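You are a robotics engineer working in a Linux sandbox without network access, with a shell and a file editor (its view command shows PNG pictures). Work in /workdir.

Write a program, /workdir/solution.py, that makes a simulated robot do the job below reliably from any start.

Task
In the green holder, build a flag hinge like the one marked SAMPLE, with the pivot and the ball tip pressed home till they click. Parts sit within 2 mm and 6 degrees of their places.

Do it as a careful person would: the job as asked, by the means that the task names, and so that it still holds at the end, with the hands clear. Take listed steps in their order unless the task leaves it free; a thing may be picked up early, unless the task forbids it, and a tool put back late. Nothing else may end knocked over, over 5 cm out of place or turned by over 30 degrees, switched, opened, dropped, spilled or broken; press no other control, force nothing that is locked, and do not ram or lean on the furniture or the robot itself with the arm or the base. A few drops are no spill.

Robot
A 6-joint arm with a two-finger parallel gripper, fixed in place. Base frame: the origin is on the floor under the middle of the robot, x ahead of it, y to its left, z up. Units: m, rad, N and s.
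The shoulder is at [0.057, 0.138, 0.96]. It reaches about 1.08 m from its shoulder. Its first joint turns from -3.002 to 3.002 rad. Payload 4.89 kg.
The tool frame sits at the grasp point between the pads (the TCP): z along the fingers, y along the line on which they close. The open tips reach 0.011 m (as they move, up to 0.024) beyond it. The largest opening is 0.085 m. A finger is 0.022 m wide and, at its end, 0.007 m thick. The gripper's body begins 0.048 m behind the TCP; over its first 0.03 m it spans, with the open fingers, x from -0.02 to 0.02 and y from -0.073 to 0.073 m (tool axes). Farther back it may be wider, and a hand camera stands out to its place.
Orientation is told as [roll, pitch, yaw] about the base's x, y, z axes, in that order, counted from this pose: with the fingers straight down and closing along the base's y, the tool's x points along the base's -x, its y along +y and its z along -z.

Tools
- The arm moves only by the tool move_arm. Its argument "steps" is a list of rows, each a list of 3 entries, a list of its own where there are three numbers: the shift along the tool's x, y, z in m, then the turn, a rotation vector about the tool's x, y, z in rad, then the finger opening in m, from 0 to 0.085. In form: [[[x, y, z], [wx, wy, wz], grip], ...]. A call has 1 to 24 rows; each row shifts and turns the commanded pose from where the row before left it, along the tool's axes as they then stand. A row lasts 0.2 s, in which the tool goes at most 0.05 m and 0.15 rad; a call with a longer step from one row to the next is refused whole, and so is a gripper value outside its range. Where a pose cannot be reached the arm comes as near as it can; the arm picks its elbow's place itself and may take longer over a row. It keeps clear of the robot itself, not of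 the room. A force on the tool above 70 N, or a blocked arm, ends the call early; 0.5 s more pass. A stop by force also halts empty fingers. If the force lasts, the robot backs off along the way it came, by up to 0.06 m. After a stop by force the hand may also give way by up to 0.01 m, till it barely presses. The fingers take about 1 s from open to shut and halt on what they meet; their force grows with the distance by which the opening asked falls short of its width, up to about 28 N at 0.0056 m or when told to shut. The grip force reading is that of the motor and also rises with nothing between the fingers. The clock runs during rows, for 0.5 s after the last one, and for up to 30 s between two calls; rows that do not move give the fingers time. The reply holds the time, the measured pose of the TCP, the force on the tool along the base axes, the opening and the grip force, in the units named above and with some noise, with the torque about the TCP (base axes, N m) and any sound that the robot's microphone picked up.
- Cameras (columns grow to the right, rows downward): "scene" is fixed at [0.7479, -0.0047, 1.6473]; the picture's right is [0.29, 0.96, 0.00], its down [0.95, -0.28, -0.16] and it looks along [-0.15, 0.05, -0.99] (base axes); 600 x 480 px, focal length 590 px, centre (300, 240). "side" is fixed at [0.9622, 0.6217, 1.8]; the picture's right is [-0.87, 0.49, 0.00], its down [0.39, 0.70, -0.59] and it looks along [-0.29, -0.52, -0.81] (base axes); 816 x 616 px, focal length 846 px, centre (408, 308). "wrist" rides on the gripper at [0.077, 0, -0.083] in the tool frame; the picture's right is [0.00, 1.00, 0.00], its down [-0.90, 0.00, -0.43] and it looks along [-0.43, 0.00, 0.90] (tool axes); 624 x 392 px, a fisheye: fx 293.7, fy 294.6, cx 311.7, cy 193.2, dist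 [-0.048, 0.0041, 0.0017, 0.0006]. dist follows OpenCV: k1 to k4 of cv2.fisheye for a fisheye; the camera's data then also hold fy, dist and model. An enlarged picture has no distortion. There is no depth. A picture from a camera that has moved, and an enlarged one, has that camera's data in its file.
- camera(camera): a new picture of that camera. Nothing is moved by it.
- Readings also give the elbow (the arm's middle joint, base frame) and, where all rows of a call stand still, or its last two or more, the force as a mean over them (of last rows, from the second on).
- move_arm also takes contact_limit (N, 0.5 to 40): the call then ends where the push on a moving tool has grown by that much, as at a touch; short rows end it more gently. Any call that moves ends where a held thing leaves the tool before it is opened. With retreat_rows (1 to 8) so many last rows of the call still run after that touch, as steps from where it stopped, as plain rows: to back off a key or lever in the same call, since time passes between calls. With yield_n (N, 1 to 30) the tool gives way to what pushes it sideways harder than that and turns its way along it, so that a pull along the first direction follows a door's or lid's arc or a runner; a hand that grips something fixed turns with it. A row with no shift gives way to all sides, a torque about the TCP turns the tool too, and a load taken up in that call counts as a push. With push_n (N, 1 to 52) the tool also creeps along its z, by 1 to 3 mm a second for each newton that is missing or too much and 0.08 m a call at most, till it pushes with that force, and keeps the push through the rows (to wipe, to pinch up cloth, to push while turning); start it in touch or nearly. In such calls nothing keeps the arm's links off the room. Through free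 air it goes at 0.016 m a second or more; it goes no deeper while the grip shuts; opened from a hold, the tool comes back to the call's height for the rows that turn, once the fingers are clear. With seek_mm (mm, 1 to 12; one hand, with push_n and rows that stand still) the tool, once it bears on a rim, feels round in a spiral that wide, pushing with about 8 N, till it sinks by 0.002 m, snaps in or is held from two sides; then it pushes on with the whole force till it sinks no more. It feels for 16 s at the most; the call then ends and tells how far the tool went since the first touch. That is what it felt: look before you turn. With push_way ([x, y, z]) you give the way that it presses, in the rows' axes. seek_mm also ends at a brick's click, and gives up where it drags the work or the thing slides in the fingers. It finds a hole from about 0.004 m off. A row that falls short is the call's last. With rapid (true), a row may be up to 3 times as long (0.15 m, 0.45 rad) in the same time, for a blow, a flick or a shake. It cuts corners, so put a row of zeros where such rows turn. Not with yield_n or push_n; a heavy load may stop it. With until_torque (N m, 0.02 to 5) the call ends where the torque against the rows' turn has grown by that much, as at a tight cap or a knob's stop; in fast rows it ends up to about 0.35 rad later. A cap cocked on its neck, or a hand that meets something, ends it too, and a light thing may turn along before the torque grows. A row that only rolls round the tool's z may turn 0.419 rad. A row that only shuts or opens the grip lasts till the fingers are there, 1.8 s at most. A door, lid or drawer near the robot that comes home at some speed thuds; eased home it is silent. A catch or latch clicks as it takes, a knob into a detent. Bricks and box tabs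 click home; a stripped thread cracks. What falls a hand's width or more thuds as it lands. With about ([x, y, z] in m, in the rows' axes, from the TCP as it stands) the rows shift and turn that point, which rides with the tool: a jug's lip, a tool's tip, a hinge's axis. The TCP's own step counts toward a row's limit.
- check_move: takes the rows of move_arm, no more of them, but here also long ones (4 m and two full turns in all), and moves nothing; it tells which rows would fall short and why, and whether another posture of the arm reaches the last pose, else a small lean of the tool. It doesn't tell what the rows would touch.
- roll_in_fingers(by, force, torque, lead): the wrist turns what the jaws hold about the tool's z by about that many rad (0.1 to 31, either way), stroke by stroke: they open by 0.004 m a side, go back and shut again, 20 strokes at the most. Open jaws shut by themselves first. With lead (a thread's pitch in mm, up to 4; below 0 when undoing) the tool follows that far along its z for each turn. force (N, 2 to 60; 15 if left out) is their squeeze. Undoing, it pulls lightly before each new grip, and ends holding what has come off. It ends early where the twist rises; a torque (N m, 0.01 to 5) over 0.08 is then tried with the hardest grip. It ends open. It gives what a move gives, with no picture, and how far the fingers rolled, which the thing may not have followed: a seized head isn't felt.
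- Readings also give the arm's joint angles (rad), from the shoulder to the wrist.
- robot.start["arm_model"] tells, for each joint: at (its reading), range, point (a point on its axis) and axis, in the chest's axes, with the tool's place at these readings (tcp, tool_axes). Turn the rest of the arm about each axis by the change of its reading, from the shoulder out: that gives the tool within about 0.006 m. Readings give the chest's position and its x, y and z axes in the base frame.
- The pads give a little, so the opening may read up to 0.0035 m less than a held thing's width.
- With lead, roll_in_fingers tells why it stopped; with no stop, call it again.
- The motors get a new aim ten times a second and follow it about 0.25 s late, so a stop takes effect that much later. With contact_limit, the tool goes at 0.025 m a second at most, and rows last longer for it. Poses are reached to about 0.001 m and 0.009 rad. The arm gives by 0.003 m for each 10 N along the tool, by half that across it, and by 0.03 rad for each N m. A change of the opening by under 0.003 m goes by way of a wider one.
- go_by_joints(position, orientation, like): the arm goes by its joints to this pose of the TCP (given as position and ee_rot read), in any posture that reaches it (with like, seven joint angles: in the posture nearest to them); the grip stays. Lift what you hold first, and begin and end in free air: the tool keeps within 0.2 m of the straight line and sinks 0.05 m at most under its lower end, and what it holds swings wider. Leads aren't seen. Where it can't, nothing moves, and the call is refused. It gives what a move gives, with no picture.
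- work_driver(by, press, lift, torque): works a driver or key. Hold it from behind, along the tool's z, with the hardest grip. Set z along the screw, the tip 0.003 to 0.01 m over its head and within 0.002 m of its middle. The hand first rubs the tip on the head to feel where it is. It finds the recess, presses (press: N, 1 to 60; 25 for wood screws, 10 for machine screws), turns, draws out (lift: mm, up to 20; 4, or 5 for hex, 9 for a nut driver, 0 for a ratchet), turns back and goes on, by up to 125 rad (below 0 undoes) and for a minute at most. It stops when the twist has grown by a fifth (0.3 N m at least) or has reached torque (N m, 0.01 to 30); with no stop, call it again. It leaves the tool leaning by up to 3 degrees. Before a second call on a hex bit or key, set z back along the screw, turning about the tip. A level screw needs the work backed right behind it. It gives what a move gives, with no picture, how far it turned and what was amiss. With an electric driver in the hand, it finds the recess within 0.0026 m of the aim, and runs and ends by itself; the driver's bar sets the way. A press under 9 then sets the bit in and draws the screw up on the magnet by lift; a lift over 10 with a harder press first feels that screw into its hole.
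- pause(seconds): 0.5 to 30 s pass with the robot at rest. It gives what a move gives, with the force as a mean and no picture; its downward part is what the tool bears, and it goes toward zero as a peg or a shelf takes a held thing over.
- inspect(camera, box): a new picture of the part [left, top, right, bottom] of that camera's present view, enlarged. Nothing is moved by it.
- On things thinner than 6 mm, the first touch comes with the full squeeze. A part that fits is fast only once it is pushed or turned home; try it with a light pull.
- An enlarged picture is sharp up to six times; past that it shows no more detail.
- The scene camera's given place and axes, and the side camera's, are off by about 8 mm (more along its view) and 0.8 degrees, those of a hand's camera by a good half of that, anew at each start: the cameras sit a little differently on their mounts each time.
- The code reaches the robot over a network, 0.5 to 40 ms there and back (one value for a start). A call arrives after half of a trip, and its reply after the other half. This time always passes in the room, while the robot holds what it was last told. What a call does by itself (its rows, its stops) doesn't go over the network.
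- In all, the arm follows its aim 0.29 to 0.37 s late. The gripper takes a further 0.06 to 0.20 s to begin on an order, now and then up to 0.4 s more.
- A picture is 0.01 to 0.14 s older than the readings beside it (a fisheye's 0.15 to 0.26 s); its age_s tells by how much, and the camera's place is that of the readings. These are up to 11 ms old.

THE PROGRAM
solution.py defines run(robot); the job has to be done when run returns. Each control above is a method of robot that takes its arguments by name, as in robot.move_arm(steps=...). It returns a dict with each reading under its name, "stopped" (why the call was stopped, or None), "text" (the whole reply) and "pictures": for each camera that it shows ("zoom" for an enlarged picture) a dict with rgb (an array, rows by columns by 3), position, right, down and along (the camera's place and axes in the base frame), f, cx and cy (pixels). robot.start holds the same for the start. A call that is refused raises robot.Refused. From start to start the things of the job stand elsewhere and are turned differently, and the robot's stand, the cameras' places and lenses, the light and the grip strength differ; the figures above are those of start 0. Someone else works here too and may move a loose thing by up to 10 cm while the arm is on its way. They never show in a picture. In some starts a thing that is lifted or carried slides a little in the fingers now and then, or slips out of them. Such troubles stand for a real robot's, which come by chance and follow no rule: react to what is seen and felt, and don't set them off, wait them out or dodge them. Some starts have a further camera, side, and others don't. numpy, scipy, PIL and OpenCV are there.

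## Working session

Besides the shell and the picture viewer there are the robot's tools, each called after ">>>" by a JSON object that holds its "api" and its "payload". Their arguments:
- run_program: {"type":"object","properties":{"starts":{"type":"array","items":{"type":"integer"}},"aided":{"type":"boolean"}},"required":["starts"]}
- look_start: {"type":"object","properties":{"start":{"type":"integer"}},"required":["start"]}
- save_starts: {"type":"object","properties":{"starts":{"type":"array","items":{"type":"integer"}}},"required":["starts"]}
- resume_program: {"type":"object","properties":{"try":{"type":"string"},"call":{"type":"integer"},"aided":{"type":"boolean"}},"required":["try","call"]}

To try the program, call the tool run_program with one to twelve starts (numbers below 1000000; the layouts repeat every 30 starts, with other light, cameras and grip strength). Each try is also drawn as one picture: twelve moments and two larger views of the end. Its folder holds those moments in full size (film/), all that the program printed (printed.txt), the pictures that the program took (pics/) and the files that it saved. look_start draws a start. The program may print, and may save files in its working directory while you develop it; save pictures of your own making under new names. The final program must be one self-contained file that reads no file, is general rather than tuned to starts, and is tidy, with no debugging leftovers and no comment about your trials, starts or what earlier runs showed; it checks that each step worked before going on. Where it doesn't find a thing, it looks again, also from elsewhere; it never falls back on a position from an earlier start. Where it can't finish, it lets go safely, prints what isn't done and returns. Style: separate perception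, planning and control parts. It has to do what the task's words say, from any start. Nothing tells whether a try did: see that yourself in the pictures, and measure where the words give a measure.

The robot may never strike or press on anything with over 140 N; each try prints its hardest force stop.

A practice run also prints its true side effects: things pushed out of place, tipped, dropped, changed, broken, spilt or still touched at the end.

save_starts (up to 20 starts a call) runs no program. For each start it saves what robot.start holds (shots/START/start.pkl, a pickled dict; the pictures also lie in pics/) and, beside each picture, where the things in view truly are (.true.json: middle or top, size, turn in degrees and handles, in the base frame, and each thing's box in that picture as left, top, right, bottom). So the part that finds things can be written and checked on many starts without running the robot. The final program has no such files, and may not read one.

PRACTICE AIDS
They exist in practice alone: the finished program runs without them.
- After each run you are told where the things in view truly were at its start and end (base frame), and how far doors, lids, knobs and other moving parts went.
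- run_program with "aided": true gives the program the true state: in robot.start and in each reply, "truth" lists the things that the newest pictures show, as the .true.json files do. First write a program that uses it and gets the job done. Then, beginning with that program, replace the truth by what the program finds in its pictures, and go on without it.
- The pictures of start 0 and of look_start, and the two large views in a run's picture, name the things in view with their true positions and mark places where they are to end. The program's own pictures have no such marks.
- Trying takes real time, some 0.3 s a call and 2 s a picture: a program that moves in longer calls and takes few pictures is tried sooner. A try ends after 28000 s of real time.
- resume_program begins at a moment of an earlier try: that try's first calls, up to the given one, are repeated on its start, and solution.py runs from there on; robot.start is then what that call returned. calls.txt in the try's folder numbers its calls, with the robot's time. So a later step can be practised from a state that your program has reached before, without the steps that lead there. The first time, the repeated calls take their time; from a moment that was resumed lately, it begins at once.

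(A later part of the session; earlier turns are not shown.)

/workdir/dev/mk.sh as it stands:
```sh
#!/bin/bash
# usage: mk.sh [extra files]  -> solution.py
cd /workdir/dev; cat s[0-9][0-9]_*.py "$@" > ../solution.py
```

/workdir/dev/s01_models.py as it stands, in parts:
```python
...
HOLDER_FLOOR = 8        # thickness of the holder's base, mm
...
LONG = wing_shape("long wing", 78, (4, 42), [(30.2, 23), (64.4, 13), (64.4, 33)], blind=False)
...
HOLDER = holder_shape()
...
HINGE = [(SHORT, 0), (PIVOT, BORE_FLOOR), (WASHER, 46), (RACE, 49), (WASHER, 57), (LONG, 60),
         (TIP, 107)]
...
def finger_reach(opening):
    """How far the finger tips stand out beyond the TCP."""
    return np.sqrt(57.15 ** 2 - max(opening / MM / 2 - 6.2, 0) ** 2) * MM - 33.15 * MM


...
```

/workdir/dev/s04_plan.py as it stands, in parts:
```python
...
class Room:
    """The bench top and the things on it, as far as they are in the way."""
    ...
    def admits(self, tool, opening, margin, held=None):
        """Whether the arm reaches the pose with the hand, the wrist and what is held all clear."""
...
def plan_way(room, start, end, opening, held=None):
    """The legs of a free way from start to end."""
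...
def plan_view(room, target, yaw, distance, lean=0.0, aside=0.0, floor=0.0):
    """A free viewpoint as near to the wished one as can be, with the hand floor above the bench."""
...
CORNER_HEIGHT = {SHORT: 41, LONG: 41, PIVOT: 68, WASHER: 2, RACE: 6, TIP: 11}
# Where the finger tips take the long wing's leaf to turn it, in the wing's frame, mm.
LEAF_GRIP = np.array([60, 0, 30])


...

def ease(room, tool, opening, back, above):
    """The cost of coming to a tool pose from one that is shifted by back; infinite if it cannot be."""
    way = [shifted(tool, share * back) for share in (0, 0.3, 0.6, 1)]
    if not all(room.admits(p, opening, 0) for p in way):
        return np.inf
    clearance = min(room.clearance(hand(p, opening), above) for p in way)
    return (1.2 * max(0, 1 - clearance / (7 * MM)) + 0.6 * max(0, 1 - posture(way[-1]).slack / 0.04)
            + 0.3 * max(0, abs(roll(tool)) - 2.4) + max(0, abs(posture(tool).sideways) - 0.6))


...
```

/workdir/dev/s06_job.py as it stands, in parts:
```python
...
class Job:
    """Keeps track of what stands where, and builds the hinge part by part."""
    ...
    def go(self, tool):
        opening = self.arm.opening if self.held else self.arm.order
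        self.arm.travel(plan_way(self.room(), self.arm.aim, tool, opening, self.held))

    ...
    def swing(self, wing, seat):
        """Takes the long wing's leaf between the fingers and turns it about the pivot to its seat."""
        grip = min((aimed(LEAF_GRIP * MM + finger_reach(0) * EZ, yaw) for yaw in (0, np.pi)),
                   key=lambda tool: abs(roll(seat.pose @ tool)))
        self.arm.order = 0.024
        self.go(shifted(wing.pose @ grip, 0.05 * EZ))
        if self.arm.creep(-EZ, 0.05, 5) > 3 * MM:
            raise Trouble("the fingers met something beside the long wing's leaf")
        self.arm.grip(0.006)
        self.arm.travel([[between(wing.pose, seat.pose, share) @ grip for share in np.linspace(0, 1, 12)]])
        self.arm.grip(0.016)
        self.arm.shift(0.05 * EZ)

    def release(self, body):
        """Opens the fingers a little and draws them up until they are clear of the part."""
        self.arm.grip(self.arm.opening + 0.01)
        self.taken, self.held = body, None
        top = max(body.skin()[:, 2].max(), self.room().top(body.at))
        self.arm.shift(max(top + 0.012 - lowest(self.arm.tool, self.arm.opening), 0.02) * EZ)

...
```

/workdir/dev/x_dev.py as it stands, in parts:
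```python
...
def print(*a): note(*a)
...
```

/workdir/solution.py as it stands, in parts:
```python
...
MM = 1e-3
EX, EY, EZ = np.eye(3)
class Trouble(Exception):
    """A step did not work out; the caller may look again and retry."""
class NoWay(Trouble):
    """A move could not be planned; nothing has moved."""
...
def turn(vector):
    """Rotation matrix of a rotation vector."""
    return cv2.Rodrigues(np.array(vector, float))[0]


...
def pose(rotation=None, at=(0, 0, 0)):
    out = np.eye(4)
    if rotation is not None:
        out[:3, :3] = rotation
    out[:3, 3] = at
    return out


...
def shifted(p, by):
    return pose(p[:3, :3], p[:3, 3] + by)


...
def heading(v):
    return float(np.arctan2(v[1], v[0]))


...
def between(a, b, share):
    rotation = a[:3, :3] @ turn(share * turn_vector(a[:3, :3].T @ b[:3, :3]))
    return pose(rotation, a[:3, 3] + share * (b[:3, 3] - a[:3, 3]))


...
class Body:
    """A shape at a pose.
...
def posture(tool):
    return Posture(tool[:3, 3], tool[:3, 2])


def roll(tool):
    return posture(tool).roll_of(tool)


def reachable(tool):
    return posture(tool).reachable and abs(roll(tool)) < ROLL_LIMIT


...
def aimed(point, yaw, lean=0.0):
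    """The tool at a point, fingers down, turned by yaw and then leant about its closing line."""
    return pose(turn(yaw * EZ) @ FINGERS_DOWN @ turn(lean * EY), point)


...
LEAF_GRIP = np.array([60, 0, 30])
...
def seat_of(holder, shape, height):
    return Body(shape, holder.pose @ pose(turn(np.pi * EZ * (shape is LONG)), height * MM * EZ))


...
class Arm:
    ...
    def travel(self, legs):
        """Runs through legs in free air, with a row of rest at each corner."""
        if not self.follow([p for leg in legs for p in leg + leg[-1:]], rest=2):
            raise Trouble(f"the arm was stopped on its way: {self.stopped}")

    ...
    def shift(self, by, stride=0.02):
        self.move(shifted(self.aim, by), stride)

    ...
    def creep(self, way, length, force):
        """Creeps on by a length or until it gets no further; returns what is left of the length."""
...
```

```bash
cd /workdir; sed -n 222,262p dev/s06_job.py; grep -n "def wing" -A22 dev/s01_models.py; grep -n "^KNUCKLE\|^PAD\|HOLDER_FLOOR =\|^HINGE" -A1 dev/s0[01]*.py; grep -n "def finger_reach" -A6 dev/*.py | head -12; grep -n "def creep" -A26 dev/s05_arm.py;  grep -n "def align" -A16 dev/s05_arm.py; grep -n "def travel" -A22 dev/s05_arm.py
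cat > /tmp/t.py <<'E'
import sys; sys.path.insert(0,'/workdir')
from solution import *
for x,y in ((0.91,0.085),(0.96,0.085),(0.96,0.135),(0.96,-0.065)):
    holder=Body(HOLDER,pose(turn(-np.pi/2*EZ),[x,y,0.75+HOLDER_FLOOR*MM]))
    seat=[seat_of(holder,*h) for h in HINGE if h[0] is LONG][0]
    grip=min((aimed(LEAF_GRIP*MM+finger_reach(0)*EZ,yaw) for yaw in (0,np.pi)),key=lambda t:abs(roll(seat.pose@t)))
    for up in (0,0.03,0.05):
        t=shifted(seat.pose@grip,up*EZ); print(x,y,up,t[:3,3].round(3),reachable(t),round(posture(t).slack,4))
E
python /tmp/t.py
```

```text
        A part that is caught on top of the hinge counts as loose again.
        """
        seat = self.next_seat()
        seen = self.look_over(seat)
        done = seen and is_over(seen, seat, 3 * MM)
        if seat.shape in PRESSED:
            if seen and is_over(seen, seat, 8 * MM) and not self.has_clicked():
                self.press_home(seen, seat)
                seen = self.look_over(seat)
            done = self.has_clicked() or (seen and is_over(seen, seat, 2 * MM))
        elif seen and not done and is_threaded(seen, self.holder):
            done = self.press_home(seen, seat)
            if not done:
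                raise Trouble(f"the {seat.shape.name} sticks on the pivot")
        if done:
            self.count_in(seat)
        elif seen:
            self.loose.append(seen)
            self.felt = False

    def true_up(self):
        """Sees to it that the long wing's leaf lies opposite the short one."""
        index = [shape for shape, _ in HINGE].index(LONG)
        seat = seat_of(self.holder, *HINGE[index])
        for _ in range(4):
            seen = self.look_over(seat)
            if seen is None:
                raise Trouble("the long wing is not seen in the hinge")
            if angle_between(seen.pose[:3, 0], seat.pose[:3, 0]) < LEAF_TOLERANCE:
                self.built[index] = seat
                return
            self.built[index] = Body(LONG, pose(frame(EZ, seen.pose[:3, 0]), seat.at))
            self.swing(self.built[index], seat)
            self.built[index] = seat
        raise Trouble("the long wing does not stay opposite the short one")

    # ---- picking up ----

    def check_surroundings(self, view):
        """Follows small shifts of the loose things in a view; larger ones call for a new survey."""
        for body in self.loose:
11:def wing_shape(name, length, leaf, holes, blind):
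12-    """Knuckle along z from its lower end, leaf along x."""
13-    mouth = [(6.25, KNUCKLE), (5.25, KNUCKLE - 1), (5.25, KNUCKLE - 2)]
14-    foot = [(0, 0)] if blind else [(r, KNUCKLE - z) for r, z in mouth[::-1]]
15-    shape = Shape(name).turned([*foot, (10, 0), (10, KNUCKLE), *mouth]).rod(10, 0, KNUCKLE)
16-    shape.box((10, length), (-2, 2), leaf, without=["-x"])
17-    for (x, z), side in itertools.product(holes, (-1, 1)):
18-        shape.circle(2.9, (x, 2 * side, z), (0, side), (0, side), EY)
19-    if blind:
20-        shape.circle(10, (0, 0, BORE_FLOOR), (1, 0), (1, 0))
21-    return shape
22-
23-
24-def ring_shape(name, radius, height):
25-    profile = [(5.25, 1), (5.8, 0), (radius, 0), (radius, height), (5.8, height), (5.25, height - 1)]
26-    return Shape(name, 1.0).turned(profile).rod(radius, 0, height)
27-
28-
29-def pivot_shape(start=0):
30-    """Along z from its lower end; with a start (mm), only what is above that."""
31-    shape = Shape("pivot").rod(5, start, SHAFT).rod(3.5, SHAFT, PIVOT_LENGTH)
32-    foot = [(5, start)] if start else [(0, 0), (3.8, 0), (5, 1.2)]
33-    shape.turned([*foot, (5, SHAFT - 1), (4.3, SHAFT), (0, SHAFT)], rounded=True)
dev/s01_models.py:2:KNUCKLE = 46            # height of a wing's knuckle, mm
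dev/s01_models.py-3-BORE_FLOOR = 12         # height of the bottom of the short wing's blind bore, mm
--
dev/s01_models.py:7:HOLDER_FLOOR = 8        # thickness of the holder's base, mm
dev/s01_models.py-8-HOLDER_WALL = 16
--
dev/s01_models.py:107:HINGE = [(SHORT, 0), (PIVOT, BORE_FLOOR), (WASHER, 46), (RACE, 49), (WASHER, 57), (LONG, 60),
dev/s01_models.py-108-         (TIP, 107)]
--
dev/s01_models.py:111:PAD = 11                # half the width of a finger, mm
dev/s01_models.py-112-
dev/final_036.py:408:def finger_reach(opening):
dev/final_036.py-409-    """How far the finger tips stand out beyond the TCP."""
dev/final_036.py-410-    return np.sqrt(57.15 ** 2 - max(opening / MM / 2 - 6.2, 0) ** 2) * MM - 33.15 * MM
dev/final_036.py-411-
dev/final_036.py-412-
dev/final_036.py-413-@functools.lru_cache(maxsize=None)
dev/final_036.py-414-def hand_shape(opening_mm):
--
dev/final_042.py:408:def finger_reach(opening):
dev/final_042.py-409-    """How far the finger tips stand out beyond the TCP."""
dev/final_042.py-410-    return np.sqrt(57.15 ** 2 - max(opening / MM / 2 - 6.2, 0) ** 2) * MM - 33.15 * MM
dev/final_042.py-411-
105:    def creep(self, way, length, force):
106-        """Creeps on by a length or until it gets no further; returns what is left of the length."""
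107-        end, left, before = self.tool[:3, 3] @ way + length, length, np.inf
108-        while left > 0.7 * MM and before - left > 0.4 * MM:
109-            gentle = force if left > 6 * MM else min(force, 2.5)
110-            self.push(way, gentle, int(np.clip((left - 2 * MM) / (CREEP * gentle), 2, 20)))
111-            before, left = left, end - self.tool[:3, 3] @ way
112-        return left
113-
114-    @property
115-    def clicks(self):
116-        """How many snap joints have been heard to take, less those heard to come apart."""
117-        return self.heard.count("snap") + self.heard.count("click") - self.heard.count("pop")
118-
119-    def grip(self, opening):
120-        self.order = float(np.clip(opening, 0, WIDEST))
121-        self.follow([], rest=4)
90:    def align(self, point, goal, tolerance):
91-        """Steps up and down until a point in the tool frame stands plumb over the goal."""
92-        for attempt in range(16):
93-            if np.linalg.norm(self.force) > TOUCH:
94-                raise Trouble("the hand touches something where it should be free")
95-            if np.linalg.norm((goal - carry(self.tool, point))[:2]) < tolerance * (1 + attempt / 12):
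96-                break
97-            expected = self.aim[:3, 3] + self.tool[:3, :3] @ point
98-            self.shift(goal - expected + (1 - attempt % 2) * 2 * MM * EZ)
99-
100-    def push(self, way, force, rows):
101-        """Creeps along a direction, which keeps the tool's place sideways, and pushes with a force."""
102-        if not self.follow([], rest=rows, push_n=force, push_way=(way @ self.aim[:3, :3]).tolist()):
103-            raise Trouble(f"the arm was stopped while pushing: {self.stopped}")
104-
105-    def creep(self, way, length, force):
106-        """Creeps on by a length or until it gets no further; returns what is left of the length."""
70:    def travel(self, legs):
71-        """Runs through legs in free air, with a row of rest at each corner."""
72-        if not self.follow([p for leg in legs for p in leg + leg[-1:]], rest=2):
73-            raise Trouble(f"the arm was stopped on its way: {self.stopped}")
74-
75-    def move(self, goal, stride=0.04):
76-        self.travel([sweep(self.aim, goal, stride)])
77-
78-    def shift(self, by, stride=0.02):
79-        self.move(shifted(self.aim, by), stride)
80-
81-    def rise(self, by):
82-        """Goes up by a height, and toward the robot as far as the reach calls for."""
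83-        if by > 0:
84-            self.move(drawn_in(shifted(self.aim, by * EZ)), 0.02)
85-
86-    @property
87-    def holds_something(self):
88-        return self.order == 0 and self.opening > 1.5 * MM
89-
90-    def align(self, point, goal, tolerance):
91-        """Steps up and down until a point in the tool frame stands plumb over the goal."""
92-        for attempt in range(16):
0.91 0.085 0 [0.91  0.145 0.872] True 0.0496
0.91 0.085 0.03 [0.91  0.145 0.902] True 0.043
0.91 0.085 0.05 [0.91  0.145 0.922] True 0.038
0.96 0.085 0 [0.96  0.145 0.872] False 0.0006
0.96 0.085 0.03 [0.96  0.145 0.902] False -0.0055
0.96 0.085 0.05 [0.96  0.145 0.922] False -0.0103
0.96 0.135 0 [0.96  0.195 0.872] False -0.0086
0.96 0.135 0.03 [0.96  0.195 0.902] False -0.0147
0.96 0.135 0.05 [0.96  0.195 0.922] False -0.0193
0.96 -0.065 0 [ 0.96  -0.005  0.872] True 0.0121
0.96 -0.065 0.03 [ 0.96  -0.005  0.902] False 0.0059
0.96 -0.065 0.05 [ 0.96  -0.005  0.922] False 0.0011
```

```bash
cd /workdir; cmp solution.py dev/final_054.py && echo same; grep -n "^LONG\|^SHORT" dev/s01_models.py
```

```text
same
88:SHORT = wing_shape("short wing", 48, (0, KNUCKLE), [(34.2, 12), (34.2, 34)], blind=True)
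89:LONG = wing_shape("long wing", 78, (4, 42), [(30.2, 23), (64.4, 13), (64.4, 33)], blind=False)
```

```bash
cd /workdir/dev; python - <<'E'
s=open('s04_plan.py').read()
old='''# Where the finger tips take the long wing's leaf to turn it, in the wing's frame, mm.
LEAF_GRIP = np.array([60, 0, 30])
'''
new='''# The middle and the depth of the patch of the long wing's leaf by which it is turned, mm.
LEAF_GRIP, LEAF_BITE = np.array([60, 0, 36]), 12
LEAF_HOVER = 0.05       # from how far above the fingers come down on it
'''
assert old in s; s=s.replace(old,new)
old='''def ease(room, tool, opening, back, above):'''
new='''def leaf_grip(wing, seat):
    """The tool's pose in the long wing's frame for turning it, as upright as the reach allows."""
    for step in range(11):
        grips = [pose(turn(side * 0.03 * step * EX), LEAF_GRIP * MM)
                 @ aimed((finger_reach(0) - LEAF_BITE / 2 * MM) * EZ, yaw)
                 for side in (1, -1) for yaw in (0, np.pi)]
        for grip in sorted(grips, key=lambda tool: abs(roll(seat.pose @ tool))):
            if all(reachable(shifted(body.pose @ grip, rise * EZ))
                   for body in (wing, seat) for rise in (0, LEAF_HOVER + 0.01)):
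                return grip
    raise NoWay("the long wing's leaf is out of reach")


def ease(room, tool, opening, back, above):'''
assert old in s; s=s.replace(old,new)
open('s04_plan.py','w').write(s)
s=open('s06_job.py').read()
a=s.index("        grip = min((aimed(LEAF_GRIP"); b=s.index("    def release(self")
s=s[:a]+'''        grip = leaf_grip(wing, seat)
        self.arm.order = 0.024
        self.go(shifted(wing.pose @ grip, LEAF_HOVER * EZ))
        if self.arm.creep(-EZ, LEAF_HOVER, 5) > 3 * MM:
            raise Trouble("the fingers met something beside the long wing's leaf")
        self.arm.grip((6 + LEAF_BITE * abs(grip[1, 2])) * MM)
        self.arm.travel([[between(wing.pose, seat.pose, share) @ grip for share in np.linspace(0, 1, 12)]])
        self.arm.grip(self.arm.order + 0.01)
        self.arm.shift(LEAF_HOVER * EZ)

'''+s[b:]
open('s06_job.py','w').write(s)
open('x_askew.py','w').write('''

_true_up, _swing = Job.true_up, Job.swing


def _askew(self):
    if not getattr(self, "askewed", False):
        self.askewed = True
        seat = self.built[5]
        for angle in (-0.2, 0.12):
            off = Body(LONG, seat.pose @ pose(turn(angle * EZ)))
            self.swing(seat, off)
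            _true_up(self)
    _true_up(self)


def _logged(self, wing, seat):
    _swing(self, wing, seat)
    print("swing", round(np.degrees(heading(wing.pose[:3, 0])), 1), "->", round(np.degrees(heading(seat.pose[:3, 0])), 1),
          "cant", round(leaf_grip(wing, seat)[1, 2], 2))


Job.true_up, Job.swing = _askew, _logged
''')
E
./mk.sh; python tidy.py; cp ../solution.py final_057.py; mkdir -p bak57; cp s0*.py bak57/
cat > /tmp/t.py <<'E'
import sys; sys.path.insert(0,'/workdir')
from solution import *
for x,y,yaw in ((0.81,-0.065,-90),(0.86,0.085,-90),(0.69,0.456,-45),(0.91,0.135,-90),(0.96,0.085,-90),(0.96,0.135,-90),(0.96,-0.065,-90)):
    holder=Body(HOLDER,pose(turn(np.radians(yaw)*EZ),[x,y,0.75+HOLDER_FLOOR*MM]))
    built=[seat_of(holder,*h) for h in HINGE]; seat=built[5]
    out=[]
    for a in (-40,-15,-4,4,15,40):
        wing=Body(LONG,seat.pose@pose(turn(np.radians(a)*EZ)))
        room=Room(0.75,[holder,*built[:5],wing,built[6]])
        try:
            g=leaf_grip(wing,seat)
            for side in (-0.7,0.7):
                start=plan_view(room,seat.middle+0.02*EZ,np.radians(yaw+90)+side,0.22,-0.25,floor=0.125)
                plan_way(room,start,shifted(wing.pose@g,LEAF_HOVER*EZ),0.024)
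            out.append((a,round(g[1,2],2),room.admits(wing.pose@g,0.024,0.002)))
        except Trouble as t: out.append((a,str(t)))
    print(x,y,out)
E
python /tmp/t.py | sed 's/np.float64//g'; ./mk.sh x_askew.py; tail -3 ../solution.py
```

```text
lines 2305 long [] trailing []
unused []
attrs never read []
suspicious ['print(f"Mishap: {trouble}.")', 'print(f"The hand could not be drawn back: {trouble}.")', 'print("The hinge is built.")', 'print(f"Not done: fitting the {\', \'.join(left)}." if left else "Not done: truing up the long wing.")']
0.81 -0.065 [(-40, (0.0), True), (-15, (0.0), True), (-4, (0.0), True), (4, (0.0), True), (15, (0.0), True), (40, (0.0), True)]
0.86 0.085 [(-40, (0.0), True), (-15, (0.0), True), (-4, (0.0), True), (4, (0.0), True), (15, (0.0), True), (40, (0.0), True)]
0.69 0.456 [(-40, (0.0), True), (-15, (0.0), True), (-4, (0.0), True), (4, (0.0), True), (15, (0.0), True), (40, (0.0), True)]
0.91 0.135 [(-40, (-0.12), True), (-15, (0.0), True), (-4, (0.0), True), (4, (0.0), True), (15, (0.0), True), (40, (0.0), True)]
0.96 0.085 [(-40, "the long wing's leaf is out of reach"), (-15, (-0.15), True), (-4, (-0.12), True), (4, (-0.09), True), (15, (-0.09), True), (40, (-0.09), True)]
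0.96 0.135 [(-40, "the long wing's leaf is out of reach"), (-15, (-0.21), True), (-4, (-0.15), True), (4, (-0.12), True), (15, (-0.12), True), (40, (-0.12), True)]
0.96 -0.065 [(-40, (-0.24), True), (-15, (-0.12), True), (-4, (-0.06), True), (4, (-0.06), True), (15, (-0.06), True), (40, (-0.06), True)]


Job.true_up, Job.swing = _askew, _logged
```

>>> {"api": "run_program", "payload": {"starts": [7423,7020]}}

```text
start 7423: the program ran to its end; ended at 2042 s after 883 calls; force stops 0; side effects: none; picture: runs/057_start7423/film.png
truly, at the start (base frame, m): short hinge wing middle [0.823, -0.071, 0.783], turned 66.0 degrees; brass washer middle [0.798, 0.265, 0.771], turned -88.0 degrees; black ball race middle [0.799, 0.219, 0.774], turned -88.0 degrees; brass washer middle [0.801, 0.173, 0.771], turned -88.0 degrees; long hinge wing middle [0.961, -0.125, 0.772], turned 84.0 degrees; stepped pivot middle [0.847, 0.256, 0.812], turned -88.0 degrees; ball tip middle [0.849, 0.191, 0.775], turned -88.0 degrees
truly, at the end (base frame, m): short hinge wing middle [0.874, -0.208, 0.773], turned 106.0 degrees; brass washer middle [0.798, 0.265, 0.771], turned -88.0 degrees; black ball race middle [0.799, 0.219, 0.774], turned -88.0 degrees; brass washer middle [0.801, 0.173, 0.771], turned -88.0 degrees; long hinge wing middle [0.961, -0.125, 0.772], turned 84.0 degrees; stepped pivot middle [0.879, -0.226, 0.815], turned 87.0 degrees; ball tip middle [0.849, 0.191, 0.775], turned -88.0 degrees; parts board middle [0.848, -0.039, 0.768], turned -97.0 degrees; press ram middle [1.24, -0.29, 1.031], slid to -0.0 (shut 0.0, open 0.086)
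truly, parts that move: press ram slides from 0 (shut) to 86 (open) mm: -0 at the start, -0 to -0 on the way, -0 at the end; hinge's free leaf turns from 178 (shut) to 0 (open) degrees: -0 at the start, -0 to -0 on the way, -0 at the end
Mishap: the arm was stopped on its way: stopped in row 7: the held thing left the tool; the commanded pose is now the measured one.
Mishap: the arm was stopped on its way: stopped in row 13: the held thing left the tool; the commanded pose is now the measured one.
Mishap: there is no way to set the pivot down.
Mishap: the short wing is no longer in the holder.
Mishap: the fingers met something beside the short wing.
Mishap: the fingers met something beside the short wing.
Mishap: the fingers met something beside the short wing.
Mishap: the fingers met something beside the short wing.
Mishap: the pivot is not where it was.
Mishap: the fingers met something beside the short wing.
Mishap: the fingers met something beside the short wing.
Mishap: the fingers met something beside the short wing.
Mishap: the fingers met something beside the short wing.
Not done: fitting the short wing, pivot, washer, ball race, washer, long wing, ball tip.

start 7020: the program ran to its end; ended at 525 s after 290 calls; force stops 0; side effects: none; picture: runs/057_start7020/film.png
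truly, at the start (base frame, m): short hinge wing middle [0.706, -0.068, 0.773], turned 164.0 degrees; brass washer middle [0.702, 0.222, 0.771], turned -98.0 degrees; black ball race middle [0.696, 0.176, 0.774], turned -98.0 degrees; brass washer middle [0.689, 0.131, 0.771], turned -98.0 degrees; long hinge wing middle [0.743, 0.009, 0.772], turned 179.0 degrees; stepped pivot middle [0.749, 0.204, 0.812], turned -98.0 degrees; ball tip middle [0.749, 0.158, 0.775], turned 85.0 degrees; parts board middle [0.718, 0.173, 0.772], turned -98.0 degrees; parts board middle [0.82, -0.105, 0.768], turned -90.0 degrees
truly, at the end (base frame, m): short hinge wing middle [0.86, 0.066, 0.781], turned -89.0 degrees; brass washer middle [0.86, 0.085, 0.805], turned -59.0 degrees; black ball race middle [0.86, 0.085, 0.811], turned -105.0 degrees; brass washer middle [0.86, 0.085, 0.816], turned -105.0 degrees; long hinge wing middle [0.859, 0.119, 0.84], turned 91.0 degrees; stepped pivot middle [0.86, 0.085, 0.823], turned -100.0 degrees; ball tip middle [0.86, 0.085, 0.88], turned 87.0 degrees; parts board middle [0.718, 0.173, 0.772], turned -98.0 degrees; parts board middle [0.82, -0.105, 0.768], turned -90.0 degrees; raking hook middle [1.24, 0.229, 0.937], turned -87.0 degrees
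truly, parts that move: press ram slides from 0 (shut) to 86 (open) mm: -0 at the start, -0 to -0 on the way, -0 at the end
swing 90.1 -> 78.6 cant 0.0
swing 79.1 -> 90.1 cant 0.0
swing 90.1 -> 96.9 cant 0.0
swing 95.7 -> 90.1 cant 0.0
The hinge is built.
```

```bash
cd /workdir/dev; ./mk.sh; cmp ../solution.py final_057.py && echo clean
```

```text
clean
```

```bash
cd /workdir; cp dev/final_054.py solution.py; cp dev/bak54/s0*.py dev/; cmp solution.py runs/056_start7609/solution.py && cmp solution.py runs/054_start7082/solution.py && echo "identical to the tested file"; cd dev; python tidy.py | head -3
```

```text
identical to the tested file
lines 2292 long [] trailing []
unused []
attrs never read []
```

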